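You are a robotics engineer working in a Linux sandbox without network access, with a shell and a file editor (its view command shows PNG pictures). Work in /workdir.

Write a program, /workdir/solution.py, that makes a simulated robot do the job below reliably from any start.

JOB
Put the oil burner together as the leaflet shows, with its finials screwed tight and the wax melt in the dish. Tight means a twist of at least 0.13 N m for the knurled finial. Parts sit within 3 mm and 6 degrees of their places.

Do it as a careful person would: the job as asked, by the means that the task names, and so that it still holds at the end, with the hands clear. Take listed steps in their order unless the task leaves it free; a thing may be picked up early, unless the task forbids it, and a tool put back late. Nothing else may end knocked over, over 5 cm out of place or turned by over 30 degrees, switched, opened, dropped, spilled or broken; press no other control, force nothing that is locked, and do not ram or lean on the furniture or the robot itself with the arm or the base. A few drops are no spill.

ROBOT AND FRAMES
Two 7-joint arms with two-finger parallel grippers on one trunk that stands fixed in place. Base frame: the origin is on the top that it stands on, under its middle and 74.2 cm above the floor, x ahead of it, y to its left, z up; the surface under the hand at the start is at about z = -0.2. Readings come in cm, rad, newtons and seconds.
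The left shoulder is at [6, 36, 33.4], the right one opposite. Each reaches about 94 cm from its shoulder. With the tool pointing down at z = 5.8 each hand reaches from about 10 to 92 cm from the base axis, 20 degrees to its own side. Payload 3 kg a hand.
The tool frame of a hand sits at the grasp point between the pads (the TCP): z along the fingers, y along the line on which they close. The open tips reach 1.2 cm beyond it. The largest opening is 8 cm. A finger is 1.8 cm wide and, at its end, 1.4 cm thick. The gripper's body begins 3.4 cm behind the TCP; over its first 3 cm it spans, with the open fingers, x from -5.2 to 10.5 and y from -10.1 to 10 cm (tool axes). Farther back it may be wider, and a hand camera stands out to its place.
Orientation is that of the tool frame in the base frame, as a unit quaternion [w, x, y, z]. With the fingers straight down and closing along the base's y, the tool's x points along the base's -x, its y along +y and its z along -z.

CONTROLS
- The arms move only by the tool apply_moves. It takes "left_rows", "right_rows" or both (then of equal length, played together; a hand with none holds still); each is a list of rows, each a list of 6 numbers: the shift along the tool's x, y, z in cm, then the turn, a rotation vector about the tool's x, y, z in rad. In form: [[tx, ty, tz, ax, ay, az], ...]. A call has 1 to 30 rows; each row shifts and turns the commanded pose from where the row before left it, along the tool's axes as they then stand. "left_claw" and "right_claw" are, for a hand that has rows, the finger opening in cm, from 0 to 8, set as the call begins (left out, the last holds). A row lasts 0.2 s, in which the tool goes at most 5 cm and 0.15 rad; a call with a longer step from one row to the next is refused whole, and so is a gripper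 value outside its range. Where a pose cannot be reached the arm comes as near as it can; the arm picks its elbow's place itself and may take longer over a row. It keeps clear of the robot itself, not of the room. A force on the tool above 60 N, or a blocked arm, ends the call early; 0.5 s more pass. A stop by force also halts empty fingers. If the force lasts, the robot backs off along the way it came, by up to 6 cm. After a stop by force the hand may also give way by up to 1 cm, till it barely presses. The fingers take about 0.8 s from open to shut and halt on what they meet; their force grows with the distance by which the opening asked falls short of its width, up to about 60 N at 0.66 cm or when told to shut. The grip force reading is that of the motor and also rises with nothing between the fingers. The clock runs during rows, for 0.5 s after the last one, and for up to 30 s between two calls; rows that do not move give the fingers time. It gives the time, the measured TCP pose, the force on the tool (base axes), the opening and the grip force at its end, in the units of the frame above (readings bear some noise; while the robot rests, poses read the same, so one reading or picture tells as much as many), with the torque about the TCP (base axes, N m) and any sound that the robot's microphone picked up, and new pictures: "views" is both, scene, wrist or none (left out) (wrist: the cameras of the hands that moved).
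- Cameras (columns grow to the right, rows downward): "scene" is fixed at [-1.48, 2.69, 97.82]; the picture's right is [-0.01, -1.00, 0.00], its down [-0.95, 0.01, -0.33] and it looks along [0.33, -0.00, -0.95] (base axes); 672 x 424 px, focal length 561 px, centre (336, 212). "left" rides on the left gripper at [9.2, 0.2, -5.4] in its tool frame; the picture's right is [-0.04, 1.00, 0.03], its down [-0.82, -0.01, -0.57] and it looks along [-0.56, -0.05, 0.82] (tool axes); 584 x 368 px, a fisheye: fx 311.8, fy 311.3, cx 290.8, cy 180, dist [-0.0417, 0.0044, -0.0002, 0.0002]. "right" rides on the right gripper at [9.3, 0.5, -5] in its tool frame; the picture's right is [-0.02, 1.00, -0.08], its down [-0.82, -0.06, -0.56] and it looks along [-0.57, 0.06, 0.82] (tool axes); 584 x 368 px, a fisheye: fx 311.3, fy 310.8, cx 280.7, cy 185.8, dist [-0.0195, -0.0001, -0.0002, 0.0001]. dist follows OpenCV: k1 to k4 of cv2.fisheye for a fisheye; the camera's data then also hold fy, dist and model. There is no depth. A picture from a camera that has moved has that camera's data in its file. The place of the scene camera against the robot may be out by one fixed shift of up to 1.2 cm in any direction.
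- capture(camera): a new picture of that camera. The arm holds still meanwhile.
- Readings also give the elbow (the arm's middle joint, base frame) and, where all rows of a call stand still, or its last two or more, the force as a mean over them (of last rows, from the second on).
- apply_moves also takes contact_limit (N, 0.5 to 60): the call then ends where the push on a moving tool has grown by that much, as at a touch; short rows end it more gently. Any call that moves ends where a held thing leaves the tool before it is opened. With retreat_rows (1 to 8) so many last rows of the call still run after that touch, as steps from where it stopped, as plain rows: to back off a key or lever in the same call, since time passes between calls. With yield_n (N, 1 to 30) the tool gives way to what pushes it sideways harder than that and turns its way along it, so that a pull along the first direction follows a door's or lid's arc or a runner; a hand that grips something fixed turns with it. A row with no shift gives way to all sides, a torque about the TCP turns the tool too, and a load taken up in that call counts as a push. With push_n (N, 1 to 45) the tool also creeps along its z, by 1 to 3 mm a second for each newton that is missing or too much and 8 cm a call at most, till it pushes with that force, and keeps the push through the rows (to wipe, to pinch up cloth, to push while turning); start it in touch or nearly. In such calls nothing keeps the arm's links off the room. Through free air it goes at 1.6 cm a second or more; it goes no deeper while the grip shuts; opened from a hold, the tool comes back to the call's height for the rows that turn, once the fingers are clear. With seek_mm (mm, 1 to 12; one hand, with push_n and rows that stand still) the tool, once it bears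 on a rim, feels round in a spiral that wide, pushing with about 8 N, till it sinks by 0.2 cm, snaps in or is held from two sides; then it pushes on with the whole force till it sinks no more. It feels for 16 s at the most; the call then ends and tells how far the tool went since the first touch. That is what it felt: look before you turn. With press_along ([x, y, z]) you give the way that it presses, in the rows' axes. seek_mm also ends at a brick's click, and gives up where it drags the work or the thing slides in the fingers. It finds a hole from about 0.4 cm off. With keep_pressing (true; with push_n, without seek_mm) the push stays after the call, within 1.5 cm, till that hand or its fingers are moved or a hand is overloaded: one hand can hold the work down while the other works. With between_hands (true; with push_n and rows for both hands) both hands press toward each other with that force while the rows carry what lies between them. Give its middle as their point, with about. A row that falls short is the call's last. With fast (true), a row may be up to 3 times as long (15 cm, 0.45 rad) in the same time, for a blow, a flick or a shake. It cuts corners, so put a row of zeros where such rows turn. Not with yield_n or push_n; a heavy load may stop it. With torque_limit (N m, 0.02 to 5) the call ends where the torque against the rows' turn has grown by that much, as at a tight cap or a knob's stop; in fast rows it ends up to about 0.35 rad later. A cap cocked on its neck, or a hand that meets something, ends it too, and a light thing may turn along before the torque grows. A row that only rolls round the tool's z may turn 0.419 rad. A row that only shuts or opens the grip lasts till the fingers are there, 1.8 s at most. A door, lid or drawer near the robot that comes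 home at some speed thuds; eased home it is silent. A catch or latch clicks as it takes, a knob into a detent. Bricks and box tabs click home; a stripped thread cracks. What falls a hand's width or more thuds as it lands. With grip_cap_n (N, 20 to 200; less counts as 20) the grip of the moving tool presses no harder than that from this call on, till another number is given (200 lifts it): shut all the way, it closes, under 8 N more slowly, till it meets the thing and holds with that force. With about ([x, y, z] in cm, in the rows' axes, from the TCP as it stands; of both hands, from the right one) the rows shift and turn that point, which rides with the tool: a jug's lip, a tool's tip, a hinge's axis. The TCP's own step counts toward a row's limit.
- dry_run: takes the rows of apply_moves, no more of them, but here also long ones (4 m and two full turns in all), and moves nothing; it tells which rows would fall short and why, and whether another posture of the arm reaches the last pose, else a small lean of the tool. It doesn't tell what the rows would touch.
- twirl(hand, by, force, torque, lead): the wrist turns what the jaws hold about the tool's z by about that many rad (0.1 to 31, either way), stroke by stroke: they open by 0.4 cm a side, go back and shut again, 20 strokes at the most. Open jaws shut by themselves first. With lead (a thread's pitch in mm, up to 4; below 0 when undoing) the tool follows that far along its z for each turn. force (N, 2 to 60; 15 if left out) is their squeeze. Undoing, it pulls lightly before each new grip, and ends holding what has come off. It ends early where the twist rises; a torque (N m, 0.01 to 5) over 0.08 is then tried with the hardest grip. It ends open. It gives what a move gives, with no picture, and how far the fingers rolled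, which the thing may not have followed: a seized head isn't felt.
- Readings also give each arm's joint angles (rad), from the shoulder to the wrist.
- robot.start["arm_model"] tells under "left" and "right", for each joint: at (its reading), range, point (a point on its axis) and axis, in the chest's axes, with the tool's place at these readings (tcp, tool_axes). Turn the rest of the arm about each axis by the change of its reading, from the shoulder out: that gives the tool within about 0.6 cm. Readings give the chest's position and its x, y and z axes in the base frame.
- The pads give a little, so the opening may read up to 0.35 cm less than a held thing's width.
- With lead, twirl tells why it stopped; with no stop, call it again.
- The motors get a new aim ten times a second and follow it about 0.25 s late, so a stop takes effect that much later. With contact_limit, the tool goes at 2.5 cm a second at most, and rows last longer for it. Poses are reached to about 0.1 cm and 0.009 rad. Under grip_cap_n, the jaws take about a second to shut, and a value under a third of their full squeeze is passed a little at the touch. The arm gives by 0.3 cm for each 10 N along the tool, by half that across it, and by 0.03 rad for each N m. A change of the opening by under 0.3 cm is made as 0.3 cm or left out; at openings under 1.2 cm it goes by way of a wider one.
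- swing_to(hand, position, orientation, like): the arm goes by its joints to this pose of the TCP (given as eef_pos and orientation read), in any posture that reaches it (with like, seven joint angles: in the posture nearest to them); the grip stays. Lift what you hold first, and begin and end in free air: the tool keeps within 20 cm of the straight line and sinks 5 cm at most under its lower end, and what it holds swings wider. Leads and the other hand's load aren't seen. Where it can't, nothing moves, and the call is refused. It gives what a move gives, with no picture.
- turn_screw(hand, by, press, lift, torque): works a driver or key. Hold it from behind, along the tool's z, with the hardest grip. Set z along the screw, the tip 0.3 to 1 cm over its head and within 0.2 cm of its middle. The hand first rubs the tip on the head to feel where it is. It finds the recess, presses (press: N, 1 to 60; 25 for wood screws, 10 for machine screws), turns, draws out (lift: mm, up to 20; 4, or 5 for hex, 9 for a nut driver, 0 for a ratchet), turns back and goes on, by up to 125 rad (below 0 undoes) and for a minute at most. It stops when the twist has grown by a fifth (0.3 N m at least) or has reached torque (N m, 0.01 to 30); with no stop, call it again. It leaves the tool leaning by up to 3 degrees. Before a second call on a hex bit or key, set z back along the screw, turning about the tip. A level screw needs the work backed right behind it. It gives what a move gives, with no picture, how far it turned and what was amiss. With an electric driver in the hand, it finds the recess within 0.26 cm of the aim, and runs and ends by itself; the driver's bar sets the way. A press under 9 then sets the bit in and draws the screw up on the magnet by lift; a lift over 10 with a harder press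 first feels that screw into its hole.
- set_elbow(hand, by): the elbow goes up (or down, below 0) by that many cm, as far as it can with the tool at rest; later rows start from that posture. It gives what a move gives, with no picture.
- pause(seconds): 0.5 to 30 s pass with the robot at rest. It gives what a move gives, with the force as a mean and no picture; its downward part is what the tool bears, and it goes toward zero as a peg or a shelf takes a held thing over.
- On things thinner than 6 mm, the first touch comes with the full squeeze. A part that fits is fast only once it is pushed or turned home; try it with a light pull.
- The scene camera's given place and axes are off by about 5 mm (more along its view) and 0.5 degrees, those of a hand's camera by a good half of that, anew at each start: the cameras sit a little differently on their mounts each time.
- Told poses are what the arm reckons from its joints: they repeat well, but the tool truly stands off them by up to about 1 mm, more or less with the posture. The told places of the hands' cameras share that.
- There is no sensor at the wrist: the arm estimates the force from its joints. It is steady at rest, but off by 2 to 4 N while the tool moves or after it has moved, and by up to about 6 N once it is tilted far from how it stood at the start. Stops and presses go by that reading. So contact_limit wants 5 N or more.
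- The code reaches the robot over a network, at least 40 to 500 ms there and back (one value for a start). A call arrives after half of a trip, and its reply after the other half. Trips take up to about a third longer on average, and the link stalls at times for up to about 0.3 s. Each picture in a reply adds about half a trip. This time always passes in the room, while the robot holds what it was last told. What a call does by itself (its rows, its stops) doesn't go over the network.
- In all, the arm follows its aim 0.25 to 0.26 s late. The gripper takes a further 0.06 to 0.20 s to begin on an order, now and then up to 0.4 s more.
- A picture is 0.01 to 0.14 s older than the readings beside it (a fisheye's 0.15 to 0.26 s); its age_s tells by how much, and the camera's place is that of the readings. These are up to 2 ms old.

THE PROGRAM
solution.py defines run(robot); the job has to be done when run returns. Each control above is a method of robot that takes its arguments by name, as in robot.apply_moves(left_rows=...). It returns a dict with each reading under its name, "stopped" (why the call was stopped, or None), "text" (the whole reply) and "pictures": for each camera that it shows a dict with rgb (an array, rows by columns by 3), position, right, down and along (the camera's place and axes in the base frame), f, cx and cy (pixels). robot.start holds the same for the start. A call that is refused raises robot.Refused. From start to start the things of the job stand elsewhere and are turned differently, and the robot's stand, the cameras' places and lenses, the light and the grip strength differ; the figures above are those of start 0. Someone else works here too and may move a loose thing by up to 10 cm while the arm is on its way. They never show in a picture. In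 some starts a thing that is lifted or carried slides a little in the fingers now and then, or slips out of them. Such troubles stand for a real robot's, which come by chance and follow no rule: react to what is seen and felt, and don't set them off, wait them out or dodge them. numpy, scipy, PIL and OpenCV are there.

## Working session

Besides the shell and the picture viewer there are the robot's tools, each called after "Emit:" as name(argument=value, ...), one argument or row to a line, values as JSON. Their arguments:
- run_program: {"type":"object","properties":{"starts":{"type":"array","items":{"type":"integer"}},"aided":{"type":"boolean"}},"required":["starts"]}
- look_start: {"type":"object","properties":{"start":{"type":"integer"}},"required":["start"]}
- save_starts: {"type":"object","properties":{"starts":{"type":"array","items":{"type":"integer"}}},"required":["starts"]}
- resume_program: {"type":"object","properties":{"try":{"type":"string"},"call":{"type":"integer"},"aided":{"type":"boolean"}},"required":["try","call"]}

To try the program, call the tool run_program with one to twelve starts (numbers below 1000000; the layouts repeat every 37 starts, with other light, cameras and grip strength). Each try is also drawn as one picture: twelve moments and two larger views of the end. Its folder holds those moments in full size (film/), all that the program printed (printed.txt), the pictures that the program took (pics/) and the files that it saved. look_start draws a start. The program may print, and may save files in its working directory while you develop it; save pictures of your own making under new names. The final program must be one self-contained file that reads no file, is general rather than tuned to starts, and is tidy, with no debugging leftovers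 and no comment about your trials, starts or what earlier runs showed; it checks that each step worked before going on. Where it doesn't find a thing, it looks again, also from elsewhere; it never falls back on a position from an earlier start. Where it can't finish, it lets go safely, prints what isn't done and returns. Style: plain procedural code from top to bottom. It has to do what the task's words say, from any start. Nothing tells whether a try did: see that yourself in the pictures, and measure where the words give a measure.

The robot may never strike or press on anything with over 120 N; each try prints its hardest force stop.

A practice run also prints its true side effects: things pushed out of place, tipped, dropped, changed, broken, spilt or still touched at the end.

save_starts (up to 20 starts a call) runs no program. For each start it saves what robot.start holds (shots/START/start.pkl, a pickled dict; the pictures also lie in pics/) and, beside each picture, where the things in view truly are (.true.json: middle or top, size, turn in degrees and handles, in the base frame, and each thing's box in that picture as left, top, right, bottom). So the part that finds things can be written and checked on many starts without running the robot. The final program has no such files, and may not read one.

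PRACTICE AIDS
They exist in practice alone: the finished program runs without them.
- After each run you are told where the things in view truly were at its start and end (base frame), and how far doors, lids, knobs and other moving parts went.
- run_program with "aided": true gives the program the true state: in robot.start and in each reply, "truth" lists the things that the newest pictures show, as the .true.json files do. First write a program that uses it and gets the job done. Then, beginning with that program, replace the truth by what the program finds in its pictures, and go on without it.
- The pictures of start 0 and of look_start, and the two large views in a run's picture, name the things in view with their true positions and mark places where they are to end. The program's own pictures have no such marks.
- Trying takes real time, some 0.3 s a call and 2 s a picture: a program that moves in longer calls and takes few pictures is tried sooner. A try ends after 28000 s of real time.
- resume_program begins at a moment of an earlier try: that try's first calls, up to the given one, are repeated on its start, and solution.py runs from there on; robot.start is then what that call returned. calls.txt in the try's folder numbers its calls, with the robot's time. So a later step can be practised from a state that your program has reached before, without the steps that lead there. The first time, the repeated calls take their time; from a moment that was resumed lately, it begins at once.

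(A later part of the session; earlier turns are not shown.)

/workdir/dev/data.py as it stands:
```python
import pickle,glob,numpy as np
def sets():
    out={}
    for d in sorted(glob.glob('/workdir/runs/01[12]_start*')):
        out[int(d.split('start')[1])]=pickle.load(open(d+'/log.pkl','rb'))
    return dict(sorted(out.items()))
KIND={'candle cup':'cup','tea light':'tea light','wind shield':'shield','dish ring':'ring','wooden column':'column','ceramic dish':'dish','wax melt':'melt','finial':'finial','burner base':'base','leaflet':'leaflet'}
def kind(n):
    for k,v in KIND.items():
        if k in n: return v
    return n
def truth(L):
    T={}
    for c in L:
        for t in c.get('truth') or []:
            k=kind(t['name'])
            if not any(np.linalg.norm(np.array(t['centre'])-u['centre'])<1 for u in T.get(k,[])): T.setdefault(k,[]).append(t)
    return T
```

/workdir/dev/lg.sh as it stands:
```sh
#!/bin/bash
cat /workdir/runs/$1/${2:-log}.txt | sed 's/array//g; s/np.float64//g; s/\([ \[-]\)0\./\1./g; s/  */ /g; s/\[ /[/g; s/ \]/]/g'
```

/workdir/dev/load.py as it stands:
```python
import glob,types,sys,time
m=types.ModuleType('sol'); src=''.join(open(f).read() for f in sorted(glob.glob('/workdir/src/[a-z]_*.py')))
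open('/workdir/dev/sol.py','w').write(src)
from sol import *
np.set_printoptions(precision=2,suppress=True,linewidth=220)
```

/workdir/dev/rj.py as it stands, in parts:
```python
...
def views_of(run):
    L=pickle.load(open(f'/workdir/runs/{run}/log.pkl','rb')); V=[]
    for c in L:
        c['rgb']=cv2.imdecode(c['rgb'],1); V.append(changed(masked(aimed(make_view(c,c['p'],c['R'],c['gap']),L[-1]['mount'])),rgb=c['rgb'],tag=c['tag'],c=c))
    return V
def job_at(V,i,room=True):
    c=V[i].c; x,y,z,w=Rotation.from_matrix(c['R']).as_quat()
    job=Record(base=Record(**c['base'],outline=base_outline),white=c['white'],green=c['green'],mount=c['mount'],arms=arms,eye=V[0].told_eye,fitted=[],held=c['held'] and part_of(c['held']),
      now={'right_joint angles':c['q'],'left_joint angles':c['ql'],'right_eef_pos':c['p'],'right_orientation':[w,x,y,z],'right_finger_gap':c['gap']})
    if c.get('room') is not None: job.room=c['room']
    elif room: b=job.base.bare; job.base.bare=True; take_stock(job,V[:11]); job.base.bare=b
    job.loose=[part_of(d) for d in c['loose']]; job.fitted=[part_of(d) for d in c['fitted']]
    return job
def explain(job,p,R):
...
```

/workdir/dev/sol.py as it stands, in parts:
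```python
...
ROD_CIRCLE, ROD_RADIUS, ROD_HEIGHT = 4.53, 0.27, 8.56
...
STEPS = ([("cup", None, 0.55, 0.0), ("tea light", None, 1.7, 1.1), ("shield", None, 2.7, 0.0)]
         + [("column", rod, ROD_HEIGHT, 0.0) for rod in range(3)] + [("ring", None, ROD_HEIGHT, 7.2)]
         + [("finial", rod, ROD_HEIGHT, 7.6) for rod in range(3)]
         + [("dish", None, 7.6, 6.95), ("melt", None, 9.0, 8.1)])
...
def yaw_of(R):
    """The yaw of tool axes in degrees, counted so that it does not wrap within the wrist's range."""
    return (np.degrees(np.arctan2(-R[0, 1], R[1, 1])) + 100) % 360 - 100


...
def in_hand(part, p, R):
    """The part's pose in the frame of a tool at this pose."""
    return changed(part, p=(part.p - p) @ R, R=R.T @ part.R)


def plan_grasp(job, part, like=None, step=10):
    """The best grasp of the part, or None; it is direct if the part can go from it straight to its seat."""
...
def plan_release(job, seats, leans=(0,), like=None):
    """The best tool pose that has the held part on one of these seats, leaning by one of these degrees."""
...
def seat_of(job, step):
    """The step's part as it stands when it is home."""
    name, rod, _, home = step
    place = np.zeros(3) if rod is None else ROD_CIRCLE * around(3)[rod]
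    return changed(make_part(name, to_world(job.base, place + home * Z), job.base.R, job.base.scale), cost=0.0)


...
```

```bash
cd /workdir && cat dev/prep.py dev/mont.py dev/sol.py
```

```text
from load import *
from data import *
from mont import mont
CAL=pickle.load(open('/workdir/dev/calib.pkl','rb'))
def prep(s,left=True):
    L=pickle.load(open(glob.glob(f'/workdir/runs/01[12]_start{s}')[0]+'/log.pkl','rb'))
    white,m,p,R,sc=CAL[s]; base=Record(p=p,R=R,scale=sc,outline=base_outline,bare=True); V=[]
    mk=lambda c,m: changed(masked(aimed(make_view(c,c['p'],c['R'],c['gap']),m)),tag=c['tag'].replace('light','tea light'),rgb=c['rgb'],hand=c['hand'])
    V=[mk(c,m) for c in L if c['hand']=='right']
    if left:
        W=[mk(c,np.zeros(6)) for c in L if c['hand']=='left']; wl=median_tint(W,grid(np.arange(7,14),np.arange(-20,21),-.4))
        b,ml=calibrate(W,base); ml[:3]+=(base.p-b.p)@W[0].R
        V+=[changed(masked(aimed(v,ml)),tint=v.tint-wl+white) for v in W[1:3]]
    return V,base,white,truth(L)
def crop(v,target,half,n=300):
    z=unit(np.array(target,float)-v.eye); x=unit(np.cross(z,Z)); y=np.cross(z,x)
    g=np.linspace(-half,half,n); P=np.array(target)+g[None,:,None]*x+g[:,None,None]*y
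    uv=pixels(v,P).astype(np.float32)
    im=cv2.remap(v.rgb,uv[...,0],uv[...,1],cv2.INTER_CUBIC)[...,::-1].copy()
    im=(255*(im/255.)**.7).astype(np.uint8)
    def to(Q):
        d=Q-v.eye; d=d/(d@z)[:,None]*((target-v.eye)@z); return (np.c_[d@x,d@y]/half+1)*(n-1)/2
    return im,to

def draw(v,part,half=None,n=300,txt=''):
    im,to=crop(v,to_world(part,Z*part.height/2),half or np.hypot(part.radius*(1.5 if part.name=='ring' else 1),part.height/2)*1.25,n)
    for q in to(to_world(part,trace(v,part)[0])): cv2.circle(im,tuple(np.round(q).astype(int)),1,(0,0,255),-1)
    cv2.putText(im,txt,(3,14),0,.5,(0,255,255),1)
    return im
def from_truth(k,t,base):
    z=base.p[2]-1.5*base.scale
    if t['foot_top_z'][0]<z-.4: z-=.85*base.scale
    return make_part(k,np.r_[t['centre'][:2],z],np.eye(3),base.scale)
import cv2,glob,sys,numpy as np
def mont(ims,cols,out,scale=1.0):
    h=max(i.shape[0] for i in ims); w=max(i.shape[1] for i in ims)
    ims=[cv2.copyMakeBorder(np.ascontiguousarray(i),0,h-i.shape[0],0,w-i.shape[1],cv2.BORDER_CONSTANT) for i in ims]
    while len(ims)%cols: ims.append(np.zeros_like(ims[0]))
    m=np.vstack([np.hstack(ims[i:i+cols]) for i in range(0,len(ims),cols)])
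    if scale!=1: m=cv2.resize(m,None,fx=scale,fy=scale,interpolation=cv2.INTER_CUBIC if scale>1 else cv2.INTER_AREA)
    cv2.imwrite(out,m)
if __name__=='__main__':
    run,cols,scale=sys.argv[1],int(sys.argv[2]),float(sys.argv[3])
    d=sorted(glob.glob(f'/workdir/runs/{int(run):03d}_*'))[0]
    f=[x for x in sorted(glob.glob(d+'/pics/*.png'),key=lambda x:int(x.split('/')[-1].split('_')[0])) if '/000_' not in x]
    if len(sys.argv)>4:
        if ':' in sys.argv[4]: f=eval('f['+sys.argv[4]+']')
        else: f=[x for x in f if str(int(x.split('/')[-1].split('_')[0])) in sys.argv[4:]]
    ims=[]
    for x in f:
        im=cv2.imread(x)
        if 'scene' not in x: im=im[::-1,::-1].copy()
        cv2.putText(im,x.split('/')[-1][:-4],(20,im.shape[0]-8),0,0.5,(0,255,255),1); ims.append(im)
    mont(ims,cols,'/workdir/v/a.png',scale)
"""Put the oil burner together with the right arm and its hand camera.

Lengths are in cm and, unless a name says otherwise, in the base frame.
A part's own frame sits in the middle of its foot, with z along its axis.
"""
from types import SimpleNamespace as Record

import cv2
import numpy as np
from scipy import ndimage
from scipy.optimize import least_squares
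from scipy.spatial.transform import Rotation

X, Y, Z = np.eye(3)

# Nominal sizes; the common scale of the kit is measured on its base.
BOARD_HALF, BOARD_THICK, BOARD_AHEAD = np.array([12.5, 29.8]), 0.85, 3.37
PLATE_HALF, PLATE_THICK = 6.0, 1.5
GALLERY_RADIUS, GALLERY_HEIGHT, GALLERY_WIRE = 2.77, 0.35, 0.2
ROD_CIRCLE, ROD_RADIUS, ROD_HEIGHT = 4.53, 0.27, 8.56
LUG_RADIUS, HOLE_RADIUS, RAIL_HEIGHT = 1.06, 0.385, 1.0
LEAFLET_HALF, LEAFLET_HEIGHT, LEAFLET_LEAN, LEAFLET_PLAN = 21.0, 26.5, np.radians(27), -12.7

# The hand in the tool frame: palm, back block, camera, camera stalk and flange.
PAD_TIP, WRIST_BEHIND = 1.2, 21.0
HAND_BODY = [[(-1.85, -10.1, -10), (1.85, 10.1, -3.4)], [(-5.3, -1.8, -10), (-1.8, 1.8, -5.6)],
             [(7, -2.4, -11), (10.8, 2.6, -6)], [(0, -1.6, -12), (9, 1.6, -9.2)], [(-5, -5, -17), (5, 5, -10)]]
BOX_POINTS = np.array([(x, y, z) for x in (-1, 1) for y in (-1, 0, 1) for z in (-1, 1)])
GRIP_FORCE = 25
HOVER = 6.5

# A part's body is a cylinder of this radius from low to high; top and bore are the radii of its upper rim.
# The pads take it at the height hold. Its colour lies about hue, from the saturation vivid on.
FIELDS = "radius top bore low high height hold hue vivid count".split()
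KINDS = {name: Record(**dict(zip(FIELDS, values))) for name, values in {
    "cup":       (2.10, 2.09, 1.89, 0.95, 1.70, 1.70, 1.40, -70, 0.50, 1),
    "tea light": (1.78, 1.77, 0.00, 0.00, 1.60, 1.60, 1.50, 14, 0.22, 1),
    "shield":    (2.53, 2.53, 2.27, 0.00, 5.30, 5.30, 4.10, None, 0.20, 1),
    "column":    (0.74, 0.77, 0.32, 0.00, 7.20, 7.20, 5.70, -42, 0.30, 3),
    "ring":      (3.62, 3.62, 2.38, 0.00, 0.40, 0.40, 0.05, -72, 0.45, 1),
    "finial":    (0.98, 0.88, 0.00, 0.00, 1.20, 2.13, 0.90, -70, 0.55, 3),
    "dish":      (2.78, 2.77, 2.47, 0.85, 2.03, 2.03, 1.60, 172, 0.25, 1),
    "melt":      (1.51, 1.39, 0.00, 0.00, 1.77, 1.77, 1.55, 61, 0.35, 1),
}.items()}

# Pitches of the hand, in degrees, with which each part can be set on its seat. Between the rods the hand
# has to lean a little toward the camera's side.
PITCHES = {"cup": [-10], "tea light": [-10], "shield": [-10], "column": [-20, -10, 0, 10, 20], "ring": [0],
           "finial": [-20, -10, 0, 10, 20], "dish": [-10, 0], "melt": [-10, 0, 10]}

# The leaflet's steps: the part, its rod (None in the middle), and the heights over the plate at which its
# foot first meets something and at which it is home.
STEPS = ([("cup", None, 0.55, 0.0), ("tea light", None, 1.7, 1.1), ("shield", None, 2.7, 0.0)]
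         + [("column", rod, ROD_HEIGHT, 0.0) for rod in range(3)] + [("ring", None, ROD_HEIGHT, 7.2)]
         + [("finial", rod, ROD_HEIGHT, 7.6) for rod in range(3)]
         + [("dish", None, 7.6, 6.95), ("melt", None, 9.0, 8.1)])
THREAD, LEAD = 0.5, 0.1  # how far a finial runs down its rod, in all and in one turn
TIGHT = 0.27  # N m, with a margin over what the job asks for

SURE = 0.42  # the rating from which a sighting counts
TABLE_AREA = (3, -56), (60, 50)
LEFT_PARK = (35.0, 62.0, 48.0)
SURVEYS = [[(47, -10, 0), (47, -38, 0), (27, -38, 0), (27, -10, 0), (27, 20, 0), (47, 20, 0)],
           [(38, 22, 20), (22, 4, 40), (26, -20, 40), (36, -42, -30), (46, -26, -20), (42, 4, -20)]]


class Setback(Exception):
    """A step went wrong and has to be taken up afresh."""


# ---------------------------------------------------------------- geometry

def unit(v):
    return v / np.maximum(np.linalg.norm(v, axis=-1, keepdims=True), 1e-9)


def flat(v):
    """Horizontal length."""
    return np.hypot(v[..., 0], v[..., 1])


def turn(vector):
    return Rotation.from_rotvec(vector).as_matrix()


def turn_of(matrix):
    return Rotation.from_matrix(matrix).as_rotvec()


def spin(axis, angle):
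    return turn(np.multiply.outer(angle, axis))


def heading(angle):
    return np.stack([np.cos(angle), np.sin(angle), np.zeros_like(angle)], -1)


def around(count):
    return heading(np.arange(count) * 2 * np.pi / count)


def grid(*axes):
    return np.stack(np.meshgrid(*axes, indexing="ij"), -1).astype(float)


def down(yaw, pitch=0.0):
    """Tool axes with the fingers down; a positive pitch (degrees) raises the camera."""
    return spin(Z, np.radians(yaw)) @ np.diag([-1.0, 1.0, -1.0]) @ spin(Y, np.radians(pitch))


def yaw_of(R):
    """The yaw of tool axes in degrees, counted so that it does not wrap within the wrist's range."""
    return (np.degrees(np.arctan2(-R[0, 1], R[1, 1])) + 100) % 360 - 100


def tilt(axes):
    """Degrees by which the z axis leans."""
    return np.degrees(np.arccos(np.clip(axes[2, 2], -1, 1)))


def changed(record, **fields):
    return Record(**{**vars(record), **fields})


def to_world(thing, points):
    return thing.p + thing.scale * np.asarray(points) @ thing.R.T


def to_local(thing, points):
    return (points - thing.p) @ thing.R / thing.scale


# ---------------------------------------------------------------- pictures

def make_view(picture, p, R, gap):
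    """A picture with the pose of the tool, and the camera's told place on the tool."""
    rgb = picture["rgb"].astype(np.float32)
    light = np.log(cv2.GaussianBlur(rgb, (0, 0), 0.8) + 6)
    axes = np.array([picture["right"], picture["down"], picture["along"]], float)
    return Record(tone=np.sqrt(rgb), tint=light[..., [0, 2]] - light[..., [1]], p=p, R=R, gap=gap,
                  told_eye=(np.array(picture["position"]) - p) @ R, told_axes=axes @ R,
                  focal=np.array([picture["f"], picture["fy"]]), dist=picture["dist"],
                  centre=np.array([picture["cx"], picture["cy"]]))


def aimed(view, mount):
    """The view with its camera put right by the mount's shift and turn."""
    return changed(view, eye=view.p + view.R @ (view.told_eye + mount[:3]),
                   axes=view.told_axes @ turn(mount[3:]).T @ view.R.T)


def masked(view):
    """The view with a mask of the pixels that the hand and the lens rim leave open."""
    clear = np.ones(view.tone.shape[:2], np.float32)
    for side in (-1, 1):
        for profile in ([(0, 1.2), (1.5, 1.2), (1.5, -0.6), (0, -0.6)],
                        [(0.8, -0.6), (1.5, 0), (2.7, -2.2), (2.7, -4), (1, -4)]):
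            corners = np.array([(x, side * (view.gap / 2 + y), z) for y, z in profile for x in (-1, 1)])
            hull = cv2.convexHull(pixels(view, view.p + corners @ view.R.T).astype(np.int32))
            cv2.fillConvexPoly(clear, hull, 0)
    rows, columns = np.indices(clear.shape)
    clear[np.hypot(columns - view.centre[0], rows - view.centre[1]) > 1.02 * view.focal[0]] = 0
    return changed(view, clear=cv2.erode(clear, np.ones((9, 9)), borderValue=0))


def pixels(view, points):
    v = (points - view.eye) @ view.axes.T
    radius = np.maximum(flat(v), 1e-9)
    angle = np.arctan2(radius, v[..., 2])
    bent = angle * np.polyval(np.r_[view.dist[::-1], 1], np.minimum(angle, 1.3) ** 2)
    return view.centre + view.focal * v[..., :2] * (bent / radius)[..., None]


def sample(image, spots):
    """The image's values at these pixel positions, zero outside it."""
    count = spots.size // 2
    table = np.zeros((count // 1024 + 1, 1024, 2), np.float32)
    table.reshape(-1, 2)[:count] = spots.reshape(-1, 2)
    values = cv2.remap(image, table, None, cv2.INTER_LINEAR)
    return values.reshape(table.size // 2, -1)[:count].reshape(spots.shape[:-1] + image.shape[2:])


def mean_over_views(views, images, points):
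    """The mean of what the views show at these points, and how many of them see each."""
    total, count = 0.0, 0.0
    for view, image in zip(views, images):
        spots = pixels(view, points)
        seen = sample(view.clear, spots)
        total, count = total + (sample(image, spots).T * seen.T).T, count + seen
    return (total.T / np.maximum(count, 1).T).T, count


def median_tint(views, points):
    tints = []
    for view in views:
        spots = pixels(view, points)
        tints.append(sample(view.tint, spots)[sample(view.clear, spots) > 0.5])
    return np.median(np.concatenate(tints), axis=0)


# ---------------------------------------------------------------- fitting outlines

def circle(centre, radius, spokes):
    """Edge points, each a row of its place and its direction."""
    return np.hstack([centre + radius * spokes, np.cross(Z, spokes)])


def flanks(centre, radius, heights, eye):
    """The two edges of an upright cylinder as seen from the eye."""
    toward = eye - centre
    half = np.arccos(min(radius / flat(toward), 1))
    sides = heading(np.arctan2(toward[1], toward[0]) + np.array([half, -half]))
    return np.array([np.r_[centre + radius * side + h * Z, way * Z]
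                     for side, way in zip(sides, (1, -1)) for h in heights])


def base_outline(base, eye):
    edges = [[np.r_[PLATE_HALF * side + t * np.cross(Z, side), np.cross(Z, side)]
              for side in around(4) for t in np.linspace(-3.2, 3.2, 14)]]
    if base.bare:
        wire = circle(GALLERY_HEIGHT * Z, GALLERY_RADIUS, around(40))
        across = np.hstack([GALLERY_WIRE * unit(np.cross(wire[:, 3:], wire[:, :3] - eye)), np.zeros((40, 3))])
        edges += [wire + across, wire - across]
        edges += [flanks(ROD_CIRCLE * spoke, ROD_RADIUS, np.linspace(0.5, 8.2, 16), eye) for spoke in around(3)]
    return np.vstack(edges)


def rim(centre, radius, thickness, spokes, eye, hole=False):
    """The edge of a flat piece: the lower one where its wall shows, else the upper one."""
    edges = circle(centre, radius, spokes)
    shows = (((eye - edges[:, :3]) * spokes).sum(1) > 0) != hole
    edges[:, 2] += thickness * ~shows
    edges[:, 3:] *= -1 if hole else 1
    return edges


def ring_outline(ring, eye):
    edges = [rim(0, ring.bore, ring.height, around(36), eye, hole=True)]
    for angle in np.radians([0, 120, 240]):
        lug = ROD_CIRCLE * heading(angle)
        edges += [rim(0, ring.radius, ring.height, heading(angle + np.linspace(0.35, 1.75, 12)), eye),
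                  rim(lug, LUG_RADIUS, ring.height, heading(angle + np.linspace(-2, 2, 12)), eye),
                  rim(lug, HOLE_RADIUS, ring.height, around(6), eye, hole=True)]
    return np.vstack(edges)


def round_outline(part, eye):
    spokes = around(int(16 + 10 * part.radius))
    near = spokes @ eye > part.radius
    glass = part.name == "shield"
    edges = [circle(part.low * Z, part.radius, spokes[near | (eye[2] < part.low) | glass])]
    if near.any():
        heights = np.arange(part.low + 0.15, part.high - 0.1, 0.3)
        edges.append(flanks(np.zeros(3), part.radius, heights, eye))
    if part.name == "finial":
        middle = (part.height - part.top) * Z
        sight = unit(eye - middle)
        side = unit(np.cross(sight, Z + 1e-6 * X))
        outward = spokes @ [side, np.cross(sight, side), sight]
        dome = np.hstack([middle + part.top * outward, np.cross(sight, outward)])
        edges.append(dome[outward[:, 2] > 0])
    else:
        edges.append(circle(part.high * Z, part.top, spokes[near | (eye[2] > part.high) | glass]))
        if part.bore and eye[2] > part.high:
            edges.append(circle(part.high * Z, part.bore, spokes[::2]))
    return np.vstack(edges)


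def make_part(name, p, R, scale):
    return changed(KINDS[name], name=name, p=p, R=R, scale=scale,
                   outline=ring_outline if name == "ring" else round_outline)


def trace(view, thing):
    """The thing's edge points in its own frame, their pixels, and the normals there."""
    edges = thing.outline(thing, to_local(thing, view.eye))
    spots = pixels(view, to_world(thing, edges[:, :3]))
    along = unit(pixels(view, to_world(thing, edges[:, :3] + 0.01 * edges[:, 3:])) - spots)
< truncated lines 333-1156 >
... clutter_balls(cells, filled, job.loose),
                          job.holders])


def missing(job, name):
    return KINDS[name].count - sum(part.name == name for part in job.loose + job.fitted)


def holder_balls(job):
    """The rails under the ring and the pegs by the columns."""
    found = [np.zeros((0, 4))]
    for part in job.loose:
        if part.name == "ring":
            found.append(balls(part.p + grid(np.linspace(-4.5, 4.5, 19), [-3, 3], -0.4) @ job.base.R.T, 0.3))
        if part.name == "column":
            found.append(balls(part.p + 1.5 * around(8), 0.5))
    return np.vstack(found)


def check_base(job, views):
    """Follow the base if the board has slid; gives whether it is to be seen about where it was."""
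    span = np.linspace(-0.6, 0.6, 3)
    for shifts in (np.zeros((1, 3)), grid(span, span, 0).reshape(-1, 3)):
        fits = [fit_edges(views, changed(job.base, p=job.base.p + shift), [0.1, 0.1, 0, 0, 0, 0.01, 0], (7, 4, 2, 2))[0]
                for shift in shifts]
        base = max(fits, key=lambda fit: edge_share(views, fit))
        if edge_share(views, base) > 0.5:
            job.fitted = [changed(part, p=to_world(base, to_local(job.base, part.p))) for part in job.fitted]
            job.base = base
            return True
    return False


# ---------------------------------------------------------------- picking up

def sight(job, view, part):
    """The part as this view shows it, where it was or else nearby; None if it is gone."""
    still, _ = fit_edges([view], snap_to_colour([view], part, 0.45), [0.2, 0.2, 0, 0, 0, 0.1, 0], (5, 3, 2))
    still = rated([view], still)
    if still.rating > 0.55:
        return still
    middle = middle_of(part)
    for fallen in (False, True):
        for found in search(job, [view], part.name, middle - 12, middle + 12, fallen):
            if found.rating > still.rating + 0.1 and is_new(job, found, but=part):
                return found
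    return still if is_new(job, still, but=part) else None


def close_in(job, part):
    """Look at the part from two sides, ending right over it; gives the grasp that fits what is seen last."""
    views, like = [], None
    for _ in range(7):
        grasp = plan_grasp(job, part, like)
        if grasp is not None and len(views) > 1 and miss(job, *grasp.poses[-1]) < 1:
            return grasp
        if grasp is not None and views:
            travel(job, *grasp.poses[-1])
            like = grasp.poses[-1][1]
        else:
            yaw = yaw_of(pose(job)[1] if grasp is None else grasp.poses[0][1])
            side = 60 if yaw_of(pose(job)[1]) >= yaw else -60
            travel(job, *plan_look(job, middle_of(part), line_of_sight(yaw + side, 35)))
        if abs(job.now["right_finger_gap"] - opening_for(part)) > 0.3:
            set_gap(job, opening_for(part))
        view = coloured(job, look(job), part.name)
        seen = sight(job, view, part)
        if seen is None:
            job.loose = [other for other in job.loose if other is not part]
            raise Setback(f"the {part.name} is no longer where it was")
        shift = (middle_of(seen) - middle_of(part)) * [1, 1, 0]
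        views = (views if flat(shift) < 0.5 else []) + [view]
        rest = changed(seen.rest, p=seen.rest.p + (middle_of(seen) - middle_of(seen.rest)) * [1, 1, 0])
        vars(part).update(vars(refine(job, views, rest, True)))
    raise Setback(f"there is no grasp of the {part.name}")


def pick_up(job, part, grasp):
    p, R = grasp.poses[0]
    settle(job, p - (part.height - part.hold + 1) * R[:, 2], R, 0.5, contact_limit=8)
    settle(job, p, R, 0.25, contact_limit=8)
    held = in_hand(part, *pose(job))
    set_gap(job, 0)
    if not holds(job, part):
        raise Setback(f"the fingers missed the {part.name}")
    job.loose = [other for other in job.loose if other is not part]
    job.held = changed(held, p=held.p - to_world(held, held.hold * Z) * Y)
    if slide(job, p + 1.5 * Z, R, 0.5, contact_limit=15) or slide(job, p + 1.5 * Z - 5 * R[:, 2], R):
        raise Setback(f"the {part.name} does not come free")


def easiest(job, name):
    """The loose part of this kind with the best grasp."""
    parts = [part for part in job.loose if part.name == name]
    if len(parts) > 1:
        parts.sort(key=lambda part: getattr(plan_grasp(job, part), "cost", np.inf))
    return parts[0]


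# ---------------------------------------------------------------- putting down

def check_grip(job):
    """See how the part sits in the fingers by now, and where the base stands behind it."""
    view, held = coloured(job, look(job), job.held.name), job.held
    own = changed(view, eye=(view.eye - view.p) @ view.R, axes=view.axes @ view.R)
    spread = [0.2, 0.03, 0.2, 0, 0.1, 0.1 * (held.name == "ring"), 0]
    touch = to_world(held, held.hold * Z)
    fits = []
    for aside, slid, swung in grid((0, -0.4, 0.4), (0, -0.4, 0.4, 0.8, 1.2), (0, -0.2, 0.2)).reshape(-1, 3):
        guess = changed(held, p=touch + spin(Y, swung) @ (held.p - touch) + [aside, 0, slid], R=spin(Y, swung) @ held.R)
        fit, _ = fit_edges([own], guess, spread, (8, 5, 3, 2))
        fits.append(changed(fit, edges=edge_share([own], fit) - 0.1 * np.linalg.norm(fit.p - held.p)))
        if fits[0].edges > 0.6:
            break
    fit = max(fits, key=lambda fit: fit.edges)
    has_slid = np.linalg.norm(fit.p - held.p) > 0.12 and fit.edges > edge_share([own], held) + 0.08
    if fit.edges > 0.3 and (has_slid or held.name in ("ring", "column")):
        job.held = fit
    behind = view.clear.copy()
    cv2.fillConvexPoly(behind, cv2.convexHull(trace(own, job.held)[1].astype(np.int32)), 0)
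    return changed(view, clear=behind)


def lower(job, height, mouth):
    """Lower the tool by feel to this height, slowly at the height mouth; gives by how much it stays above."""
    for goal, stride in ((max(mouth - 0.6, height + 0.6), 0.12), (height + 0.6, 0.35), (height - 0.5, 0.12)):
        p, R = pose(job)
        if p[2] > goal + 0.3 and slide(job, np.r_[p[:2], goal], R, stride, contact_limit=6):
            break
    return pose(job)[0][2] - height


def let_go(job, back):
    """Open the fingers and draw the hand back by this shift; gives the part where it was left."""
    p, R = pose(job)
    held, job.held = job.held, None
    set_gap(job, 2 * held.radius * held.scale + 0.6)
    slide(job, p + 2 * unit(back), R, 0.7)
    slide(job, p + back, R)
    return changed(held, p=p + R @ held.p, R=R @ held.R)


def set_aside(job):
    """Stand the held part upright on a free spot of the board, where it can be taken again."""
    tips_at = np.degrees(np.arctan2(2 * job.held.radius, job.held.height))
    leans = [lean for lean in range(-20, 21, 10) if abs(lean) < 0.55 * tips_at]
    release = plan_release(job, free_spots(job, job.held), leans)
    travel(job, *release.poses[1])
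    check_grip(job)
    p, R = plan_release(job, [release.seat], leans, like=release.poses[0][1]).poses[0]
    slide(job, p + Z, R, 0.5, contact_limit=8)
    lower(job, p[2], p[2])
    part = let_go(job, -HOVER * R[:, 2])
    part = make_part(part.name, release.seat.p, part.R if tilt(part.R) < 1 else np.eye(3), part.scale)
    job.loose.append(changed(part, rest=part))


def seat_of(job, step):
    """The step's part as it stands when it is home."""
    name, rod, _, home = step
    place = np.zeros(3) if rod is None else ROD_CIRCLE * around(3)[rod]
    return changed(make_part(name, to_world(job.base, place + home * Z), job.base.R, job.base.scale), cost=0.0)


def put_home(job, step):
    """Bring the held part over its seat, lower it by feel and let go of it."""
    name, _, meets, home = step
    scale = job.base.scale
    over = (ROD_HEIGHT + (3 if name in ("dish", "melt") else 1.8) - home) * scale
    mouth = (meets - home) * scale
    short = THREAD * (name == "finial")

    def release_pose(like):
        return plan_release(job, [seat_of(job, step)], like=like).poses[0]

    p, R = release_pose(None)
    travel(job, p + over * Z, R)
    for _ in range(3):
        check_base(job, [check_grip(job)])
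        p, R = release_pose(R)
        if pose(job)[0][2] > p[2] + mouth + 4:
            settle(job, p + over * Z, R)
            settle(job, p + (mouth + 1) * Z, R, 0.5, contact_limit=8)
            check_grip(job)
            p, R = release_pose(R)
        settle(job, p + (mouth + 0.35) * Z, R, 0.4, contact_limit=8)
        above = lower(job, p[2] + short, p[2] + mouth)
        if above > 0.25:
            play(job, [np.zeros(6)] * 2, push_n=8, seek_mm=3, press_along=(-R[2]).tolist())
            above = lower(job, p[2] + short, p[2] + mouth)
        if abs(above) < 0.25:
            let_go(job, max(over, HOVER) * Z)
            return
        slide(job, np.r_[pose(job)[0][:2], p[2] + mouth + 1.2], R, 0.7)
    raise Setback(f"the {name} does not go home")


def see_seat(job, step):
    """The step's part as it is seen at or about its seat, or None; it says whether it is seated."""
    views = []
    for again in range(3):
        seat = seat_of(job, step)
        view = look(job)
        if again or np.linalg.norm(pixels(view, middle_of(seat)) - view.centre) > 100 or view.eye[2] > 32:
            yaw = yaw_of(pose(job)[1])
            sight_line = line_of_sight(yaw + (60 if yaw < 100 else -120), 25)
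            travel(job, *plan_look(job, middle_of(seat), sight_line))
            view = look(job)
        views.append(coloured(job, view, seat.name))
        check_base(job, views)
        seat = seat_of(job, step)
        fit = rated(views, fit_edges(views, seat, [0.15] * 3 + [0.04] * 3 + [0], (5, 3, 2, 2))[0])
        if fit.edges > 0.4 and np.linalg.norm(middle_of(fit) - middle_of(seat)) < 0.25 and tilt(fit.R) < 5:
            return changed(fit, seated=True)
    guesses = [snap_to_colour(views, changed(seat, p=seat.p + up * Z), 1.5) for up in (0, 0.5, 1.0)]
    fit = max((refine(job, views, guess, True) for guess in guesses), key=lambda fit: fit.rating)
    return changed(fit, seated=False) if fit.rating > SURE else None


def roll_to(job, angle, **options):
    """Roll the wrist to this joint angle, following the thread; gives the angle that it went."""
    before = job.now["right_joint angles"][6]
    count = int(abs(angle - before) / 0.4) + 1
    play(job, [np.array([0, 0, LEAD / (2 * np.pi), 0, 0, 1]) * (angle - before) / count] * count, **options)
    return job.now["right_joint angles"][6] - before


def screw_down(job, step):
    """Run the finial down its rod in long strokes of the wrist, then tighten it."""
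    width = 2 * KINDS["finial"].radius * job.base.scale
    first, last = job.arms["right"].range[6] + [0.35, -0.35]
    p, R = seat_of(job, step).p + (PAD_TIP + 0.4) * Z, down(yaw_of(pose(job)[1]))
    travel(job, p + 3 * Z, R)
    set_gap(job, width + 0.9)
    settle(job, p, R, 0.4, contact_limit=8)
    turned = 0.0
    for _ in range(12):
        roll_to(job, first)
        settle(job, p, down(yaw_of(pose(job)[1])))
        set_gap(job, 0)
        if abs(job.now["right_finger_gap"] - width) > 0.4:
            raise Setback("the finial is not on its rod")
        stroke = roll_to(job, last, torque_limit=0.12)
        while job.now["stopped"] and stroke > 1.0 and job.now["right_joint angles"][6] < last - 1:
            turned += stroke
            stroke = roll_to(job, last, torque_limit=0.12)
        turned += stroke
        snug = job.now["stopped"] and stroke < 1.0
        set_gap(job, width + 0.9)
        if snug or turned > 1.15 * 2 * np.pi * THREAD / LEAD:
            break
    for _ in range(8):
        roll_to(job, first + 1.5)
        settle(job, p, down(yaw_of(pose(job)[1])))
        set_gap(job, width + 0.9, force=200)
        reply = noted(job, job.robot.twirl(hand="right", by=2, force=15, torque=TIGHT, lead=10 * LEAD))
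        if "rose to the torque" in reply["text"]:
            slide(job, p + HOVER * Z, pose(job)[1], 1.5)
            return
    raise Setback("the finial does not come tight")


# ---------------------------------------------------------------- the job

def back_out(job):
    """After a setback: draw the hand up, and set down what it still holds."""
    p, R = pose(job)
    if job.held is None and job.now["right_finger_force"] > 5:
        set_gap(job, job.now["right_finger_gap"] + 0.9)
    reach = 2 if job.held is None else job.held.p[2] + 1.5
    if flat(p - job.base.p) < 9:
        slide(job, np.r_[p[:2], max(p[2], job.base.p[2] + ROD_HEIGHT + 1.5 + reach)], R, 0.5, contact_limit=20)
    elif p[2] < floor_height(job, p) + 8:
        slide(job, p - 5 * R[:, 2], R, 0.5, contact_limit=20)
    if job.held is not None:
        set_aside(job)


def try_step(job, step):
    """One go at a step; gives whether its part is home."""
    name = step[0]
    if not job.carried:
        if not any(part.name == name for part in job.loose):
            take_stock(job, survey(job))
            return False
        part = job.next if job.next is not None else easiest(job, name)
        job.next = None
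        grasp = close_in(job, part)
        pick_up(job, part, grasp)
        if not grasp.direct:
            set_aside(job)
            job.next = job.loose[-1]
            return False
        job.carried = True
        put_home(job, step)
        if name == "finial":
            screw_down(job, step)
    part = see_seat(job, step) if missing(job, name) else None
    job.carried = False
    if part is None:
        return False
    (job.fitted if part.seated else job.loose).append(part)
    job.next = None if part.seated else part
    return part.seated


def do_step(job, step):
    set_back = False
    for _ in range(10):
        try:
            if set_back:
                back_out(job)
            set_back = False
            if try_step(job, step):
                return
        except (Setback, job.robot.Refused) as trouble:
            print(f"{step[0]}: {trouble}")
            set_back = True
    raise Setback(f"the {step[0]} could not be fitted")


def leave(job):
    """End with empty fingers, well over the work."""
    try:
        back_out(job)
    except (Setback, job.robot.Refused) as trouble:
        print(trouble)
    if job.held is not None:
        lower(job, floor_height(job, pose(job)[0]), 0)
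        let_go(job, HOVER * Z)
    slide(job, *raised(job, *pose(job), 28))


def run(robot):
    job = Record(robot=robot, now=dict(robot.start), arms={hand: load_arm(robot.start, hand) for hand in ("left", "right")},
                 mount=np.zeros(6), surveys=0, base=None, room=None, loose=[], fitted=[], held=None,
                 next=None, carried=False)
    try:
        clear_the_stage(job)
        find_base(job)
        for step in STEPS:
            do_step(job, step)
            job.base.bare = False
    except (Setback, robot.Refused) as trouble:
        print(f"Stopped: {trouble}. Not done: " + ", ".join(step[0] for step in STEPS[len(job.fitted):]))
    if job.room is not None:
        leave(job)
```

```bash
cd /workdir; dev/lg.sh 015_start13 trace | awk '$2>322 && $2<366' | cut -c1-250; echo; dev/lg.sh 015_start13 trace | awk '$2>400 && $2<440' | cut -c1-250; cat dev/load.py
```

```text
164 322.1 close_in/look 1[. . . . . .] {'views': 'wrist'} p[29.63 18.57 13.14] q[1. .42 .16 2.05 -.1 .67 -1.04] F[-.2 -.2 -2.3] M[.05 -.03 .1] g2.72 []
165 325.2 pick_up/settle 8[-.03 .1 3.98 -. . -.] {'contact_limit': 8} p[29.55 18.5 9.16] q[1.01 .51 .15 2.05 -.13 .6 -1.01] F[1. .6 -1.6] M[. .26 .1] g2.72 []
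166 328.3 pick_up/settle 11[-.04 -.01 2.5 . -.01 -.] {'contact_limit': 8} p[29.53 18.52 6.63] q[1.01 .56 .14 2.04 -.14 .55 -1.01] F[.2 .2 -.4] M[.1 .01 .15] g2.72 []
167 330.1 pick_up/set_gap 1[. . . . . .] {'right_claw': .0, 'grip_cap_n': 25} p[29.53 18.52 6.62] q[1.01 .56 .14 2.04 -.15 .55 -1.01] F[1.2 1.9 -.2] M[-.08 .1 .11] g1.48 []
168 331.9 try_step/pick_up 4[-.01 -.01 -1.54 . . .] {'contact_limit': 15} p[29.53 18.55 8.15] q[1.01 .53 .15 2.05 -.14 .57 -1.01] F[-.4 .7 -1.1] M[.18 .01 -.07] g1.48 []
169 333.5 try_step/pick_up 3[.01 .02 -5.01 . . .] {} p[29.56 18.43 13.13] q[.98 .42 .18 2.06 -.12 .67 -1.03] F[.6 -.2 -1.7] M[.06 -.05 .06] g1.48 []
170 335.7 travel/follow 5[14.38 6.12 -5.85 . . -.41] {} p[36.51 4.11 19.08] q[.71 .09 .21 2.37 -.04 .69 -1.73] F[.1 .1 -2.3] M[.01 -.03 .06] g1.47 []
171 336.8 check_grip/look 1[. . . . . .] {'views': 'wrist'} p[36.49 4.15 19.06] q[.71 .09 .21 2.37 -.04 .68 -1.73] F[.1 .1 -2.2] M[.01 -.04 .07] g1.47 []
172 339.1 put_home/settle 5[.32 -.06 1.58 -. -.03 -.] {'contact_limit': 8} p[36.8 4.12 17.43] q[.7 .12 .21 2.37 -.01 .65 -1.76] F[. -1. -1.5] M[.19 .06 .06] g1.47 []
173 340.3 put_home/settle 1[.02 .05 -.05 -.01 -. -.] {'contact_limit': 8} p[36.83 4.02 17.52] q[.7 .12 .21 2.37 -. .66 -1.77] F[-.6 -.4 -.4] M[.19 -.13 .11] g1.47 []
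174 341.5 put_home/settle 1[-.05 -.02 .05 . .01 -.] {'contact_limit': 8} p[36.82 4.03 17.4] q[.7 .13 .21 2.37 -. .66 -1.77] F[-.4 .4 -.7] M[.07 -.1 .12] g1.47 []
175 342.6 put_home/settle 1[-.04 -.02 -.07 . .01 -.] {'contact_limit': 8} p[36.78 4.14 17.52] q[.7 .13 .21 2.37 -.02 .66 -1.76] F[1. 1. -1.1] M[. -.01 .06] g1.47 []
176 343.8 put_home/settle 1[.05 .06 .04 . -.01 .01] {'contact_limit': 8} p[36.83 4.05 17.49] q[.7 .12 .21 2.37 -. .66 -1.77] F[.5 1.2 -.9] M[-.01 -.15 .07] g1.47 []
177 346.7 put_home/lower 9[.02 -. .96 . . .] {'contact_limit': 6} p[36.77 4.03 16.48] q[.7 .14 .21 2.37 -.01 .63 -1.76] F[1.7 -.5 -1.7] M[.14 .24 .21] g1.47 []
178 350.6 put_home/lower 22[.19 -.01 7.68 . . .] {'contact_limit': 6} p[36.78 4.02 12.1] q[.76 .25 .14 2.38 -.02 .53 -1.76] F[1.6 2. -.6] M[-.19 .16 -.05] g1.47 [] STOP stopped in row 15 (right hand): the force on the tool changed by as mu
179 362.9 try_step/put_home 2[. . . . . .] {'push_n': 8, 'seek_mm': 3, 'press_along': [.019240837800667786, -.0008461980103344177, .9998145198533848]} p[36.57 4.05 8.17] q[.76 .34 .14 2.38 -.06 .43 -1.72] F[1.3 .6 -1.3] M[.17 .04 .08] g1.47 ['the rig
180 364.6 put_home/lower 4[.01 -. .47 . . .] {'contact_limit': 6} p[36.57 4.06 8.17] q[.76 .34 .14 2.37 -.07 .44 -1.72] F[.3 -.2 -1.5] M[.21 -.01 .12] g1.47 [] STOP stopped in row 3 (right hand): the force on the tool changed by as muc

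202 400.9 try_step/pick_up 3[.05 -.01 -5.04 -. -. .] {} p[28.71 24.9 13.23] q[1.1 .56 .13 1.82 -.1 .77 -.47] F[.6 .3 -2.3] M[.09 .07 .1] g1.6 []
203 402.9 travel/follow 5[15.58 3.09 -5.83 -. -. -.24] {} p[30.05 8.9 19.02] q[.9 .1 .18 2.36 -.01 .68 -.9] F[.7 .8 -1.5] M[.08 .13 .03] g1.6 []
204 404.1 check_grip/look 1[. . . . . .] {'views': 'wrist'} p[30.05 8.94 19.] q[.9 .1 .18 2.35 -.01 .69 -.89] F[.5 .6 -1.4] M[.11 .15 .05] g1.6 []
205 406.2 put_home/settle 4[.27 .06 1.52 . -. -.] {'contact_limit': 8} p[30.05 8.62 17.46] q[.89 .12 .18 2.37 -.02 .65 -.89] F[.8 1. -1.3] M[.02 .08 .12] g1.6 []
206 407.5 put_home/settle 1[-.04 -.07 -.01 . -. -.] {'contact_limit': 8} p[30.13 8.73 17.5] q[.89 .12 .18 2.38 -.02 .63 -.9] F[.2 .8 -1.4] M[.08 -.12 .2] g1.6 []
207 408.7 put_home/settle 1[.03 .05 .02 -.01 . .] {'contact_limit': 8} p[30.04 8.73 17.5] q[.89 .13 .18 2.37 -.02 .65 -.89] F[.7 1.4 -1.1] M[.02 .03 .22] g1.6 []
208 409.9 put_home/settle 1[.07 -.03 .02 . -. -.] {'contact_limit': 8} p[30.1 8.61 17.5] q[.89 .12 .18 2.37 -.02 .64 -.89] F[1.3 1.9 .1] M[-.06 .13 .24] g1.6 []
209 411.1 put_home/settle 1[-.07 -.03 .03 -. -. -.] {'contact_limit': 8} p[30.07 8.7 17.46] q[.89 .12 .18 2.38 -.01 .63 -.91] F[1.2 .8 -1.3] M[.09 .07 .17] g1.6 []
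210 413.6 put_home/lower 8[.02 . .94 . . .] {'contact_limit': 6} p[30.17 8.73 16.48] q[.89 .15 .18 2.38 -.02 .61 -.91] F[1.2 1.8 -2.3] M[-.11 .1 .12] g1.6 []
211 418.0 put_home/lower 22[.15 .01 7.68 . . .] {'contact_limit': 6} p[30.11 8.73 11.23] q[.94 .27 .12 2.38 -.04 .48 -.89] F[.4 1. -3.3] M[.01 -.01 .05] g1.6 [] STOP stopped in row 17 (right hand): the force on the tool changed by as mu
212 436.8 try_step/put_home 2[. . . . . .] {'push_n': 8, 'seek_mm': 3, 'press_along': [.013462386961178708, .00023576093840845368, .9999093501683471]} p[30.14 8.37 8.08] q[.93 .34 .13 2.39 -.08 .4 -.87] F[-1.1 .2 -.1] M[.16 -.17 .15] g1.57 ['the righ
213 438.5 put_home/lower 4[.01 . .38 . . .] {'contact_limit': 6} p[30.14 8.37 8.08] q[.93 .34 .13 2.39 -.08 .4 -.87] F[-1.3 .9 -.7] M[.1 -.24 .17] g1.57 [] STOP stopped in row 3 (right hand): the force on the tool changed by as muc
import glob,types,sys,time
m=types.ModuleType('sol'); src=''.join(open(f).read() for f in sorted(glob.glob('/workdir/src/[a-z]_*.py')))
open('/workdir/dev/sol.py','w').write(src)
from sol import *
np.set_printoptions(precision=2,suppress=True,linewidth=220)
```

```bash
cd /workdir && grep -c "out of reach" runs/01[45]*/trace.txt; grep -h "out of reach" runs/01[45]*/trace.txt | cut -c1-420 | head -3; ls runs/016_start17 runs/017_start17; cut -c1-400 runs/016_start17/printed.txt | head -12; grep -h "SETBACK" runs/01[45]*/log.txt | cut -d' ' -f3- | sort | uniq -c
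```

```text
runs/015_start0/trace.txt:0
runs/015_start13/trace.txt:0
runs/015_start20/trace.txt:61
185 291.5 close_in/travel set_elbow 1[0 0 0 0 0 0] {'hand': 'right', 'by': 9.396693004570778} p[24.1  31.4  12.86] q[ 0.48  1.16  1.17  1.52 -1.11  1.22  0.09] F[ 0.7 -1.3  0.5] M[ 0.16  0.19 -0.15] g2.66 ['right hand out of reach, approached as far as the arm can: row 1']
187 293.9 pick_up/settle  9[ 0.03 -0.01  4.06 -0.    0.    0.01] {'contact_limit': 8} p[24.09 31.42 11.79] q[ 0.49  1.17  1.16  1.52 -1.12  1.21  0.09] F[ 0.9 -0.8  1.9] M[-0.07  0.18 -0.05] g2.66 ["right hand out of reach, approached as far as the arm can: row 4 (row 4: the arm would meet the robot's body; short by 0.5 cm and 0.0 rad)"]
188 294.7 pick_up/settle  6[ 0.05 -0.02  3.   -0.    0.    0.01] {'contact_limit': 8} p[24.09 31.42 11.8 ] q[ 0.49  1.17  1.16  1.52 -1.12  1.21  0.09] F[ 0.9 -0.7  1.9] M[-0.08  0.18 -0.06] g2.66 ["right hand out of reach, approached as far as the arm can: row 1 (row 1: the arm would meet the robot's body; short by 0.5 cm and 0.0 rad)"]
runs/016_start17:
calls.txt
dry.pkl
film
film.png
pics
printed.txt
solution.py

runs/017_start17:
calls.txt
dry.pkl
film
film.png
pics
printed.txt
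solution.py
{'stopped': None, 'text': 'right hand would fall short: row 1, 2 (row 1: the arm would meet the other arm; short by 4.9 cm and 0.279 rad; no clear posture reaches the last pose from here)', 'right hand would fall short': 'row 1, 2 (row 1: the arm would meet the other arm; short by 4.9 cm and 0.279 rad; no clear posture reaches the last pose from here)', 'pictures': {}}
right hand would fall short: row 1, 2 (row 1: the arm would meet the other arm; short by 10.8 cm and 0.89 rad; no clear posture reaches the last pose from here)
     10 close_in there is no grasp of the ring
     10 pick_up the arm did not reach its pose
      1 pick_up the fingers missed the tea light
      5 screw_down the finial does not come tight
     22 travel there is no clear way for the arm
```

```bash
cd /workdir && dev/lg.sh 015_start0 | grep -B6 -A3 "no clear way" | cut -c1-200; cat dev/dry.py | head -40
```

```text
1008 SEAT #63 (True, ([-. , -.03, .06]), 'dish[29.33 4.83 10.02] t1 c0.54 e0.80 err[.03 .03 .02] T0')
1016 sight #64 melt[27.09 -22.93 1.44] t0 c0.87 e0.76 err[-.01 -.03 -.06] T0
1019 sight #65 melt[26.99 -23. 1.73] t1 c0.88 e0.82 err[-.11 -.1 .23] T0
1022 sight #66 melt[27.08 -22.91 1.44] t0 c0.88 e0.85 err[-.02 -.01 -.06] T0
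1022 GRASP melt[27.09 -22.91 1.44] t0 c0.94 e0.81 err[-.01 -.01 -.06] T0 direct True room 1.12 tilt 10.00 cost 2.60
1038 held 2.76 melt[27.77 -22.52 7.9] t0 c0.94 e0.81 err[-.03 -.02 -.1] T0
1038 SETBACK travel there is no clear way for the arm
1044 grip #67 [. . .] [. . .] melt[42.48 -11.88 5.42] t0 c0.94 e0.81 err[-.02 .02 -.08] T0
1049 stop [42.48 -11.88 2.77] [.0, -.2, 1.0] ['contact_limit'] []
1049 lower -.05
import pickle,sys,re,collections
D=pickle.load(open(f'/workdir/runs/{sys.argv[1]}/dry.pkl','rb'))
T=collections.OrderedDict(); kinds=collections.Counter()
for *k,yaw,pitch,r in D:
    t=r['text']; m=re.search(r'row (\d): (.*?); short by ([\d.]+)',t)
    c='ok' if 'fall short' not in t else (m.group(1)+('A' if 'other arm' in m.group(2) else 'B' if 'body' in m.group(2) else 'R')+str(round(float(m.group(3)))) if m else '?')
    kinds[re.sub(r'[\d.]+','#',t)]+=1
    T.setdefault((*k,pitch),{})[yaw]=c
for k in sorted(T): print(str(k).ljust(22),' '.join(T[k].get(y,'-').ljust(5) for y in range(-30,240,30)))
for k,n in kinds.most_common(6): print(n,k[:260])
```

```bash
cd /workdir && dev/lg.sh 015_start20 | grep -B3 -m2 "no clear way" | cut -c1-200; dev/lg.sh 014_start20 | grep -B3 -m2 "no clear way" | cut -c1-200; grep -c "no clear way" runs/01[45]*/log.txt; cd dev; cat > /tmp/x.py <<'E'
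import sys; sys.path.insert(0,'/workdir/dev')
from rj import *
V=views_of('015_start0'); job=job_at(V,66)
part=[p for p in job.loose if p.name=='melt'][0]
g=plan_grasp(job,part,V[66].R); print(g.cost,g.room,yaw_of(g.poses[0][1]))
job.held=in_hand(part,*g.poses[0]); job.loose=[]; job.now['right_finger_gap']=2.76
r=plan_release(job,[seat_of(job,STEPS[-1])]); p,R=r.poses[0]; print(r.room,yaw_of(R),p)
explain(job,p+(ROD_HEIGHT+3-8.1)*Z,R)
print([(q.name,q.p) for q in job.fitted[-4:]])
E
python3 /tmp/x.py
```

```text
260 sight #31 column[24.05 31.6 3.49] t0 c0.66 e0.66 err[-.05 .2 -.01] T0
260 GRASP column[24.13 31.41 3.49] t0 c0.66 e0.87 err[.03 .01 -.01] T0 direct True room 1.50 tilt .00 cost .11
274 held 1.44 column[24.17 31.37 9.94] t0 c0.66 e0.87 err[-.03 -.03 -.06] T0
274 SETBACK travel there is no clear way for the arm
274 SETBACK travel there is no clear way for the arm
runs/014_start0/log.txt:10
runs/014_start20/log.txt:11
runs/015_start0/log.txt:1
runs/015_start13/log.txt:0
runs/015_start20/log.txt:0
2.6101362760853943 1.1187259355570183 29.984333543458604
0.050938529336534644 -37.09898189160142 [29.35  4.84 12.34]
from [ 28.06 -22.35   9.22] [-0.09 -0.22  0.78  3.03  0.41  0.48 -0.24] to [29.35  4.84 15.8 ] [1.   0.07 0.03 2.5  0.32 0.58 1.4 ] 3.527306219033658 2.1520488635184614
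0 1.77 8 11 [29.31  1.5  15.82] 10.66
16 2.15 11 12 [29.35  4.84 15.8 ] 9.36
21 2.15 15 16 [29.35  4.84 15.8 ] 9.17
27 2.15 17 18 [29.35  4.84 15.8 ] 9.93
35 2.15 21 22 [29.35  4.84 15.8 ] 10.58
42 2.15 25 26 [29.35  4.84 15.8 ] 10.92
[('finial', array([33.85,  5.09,  9.65])), ('finial', array([26.91,  8.67,  9.68])), ('finial', array([27.29,  0.85,  9.62])), ('dish', array([29.33,  4.82,  9.01]))]
```

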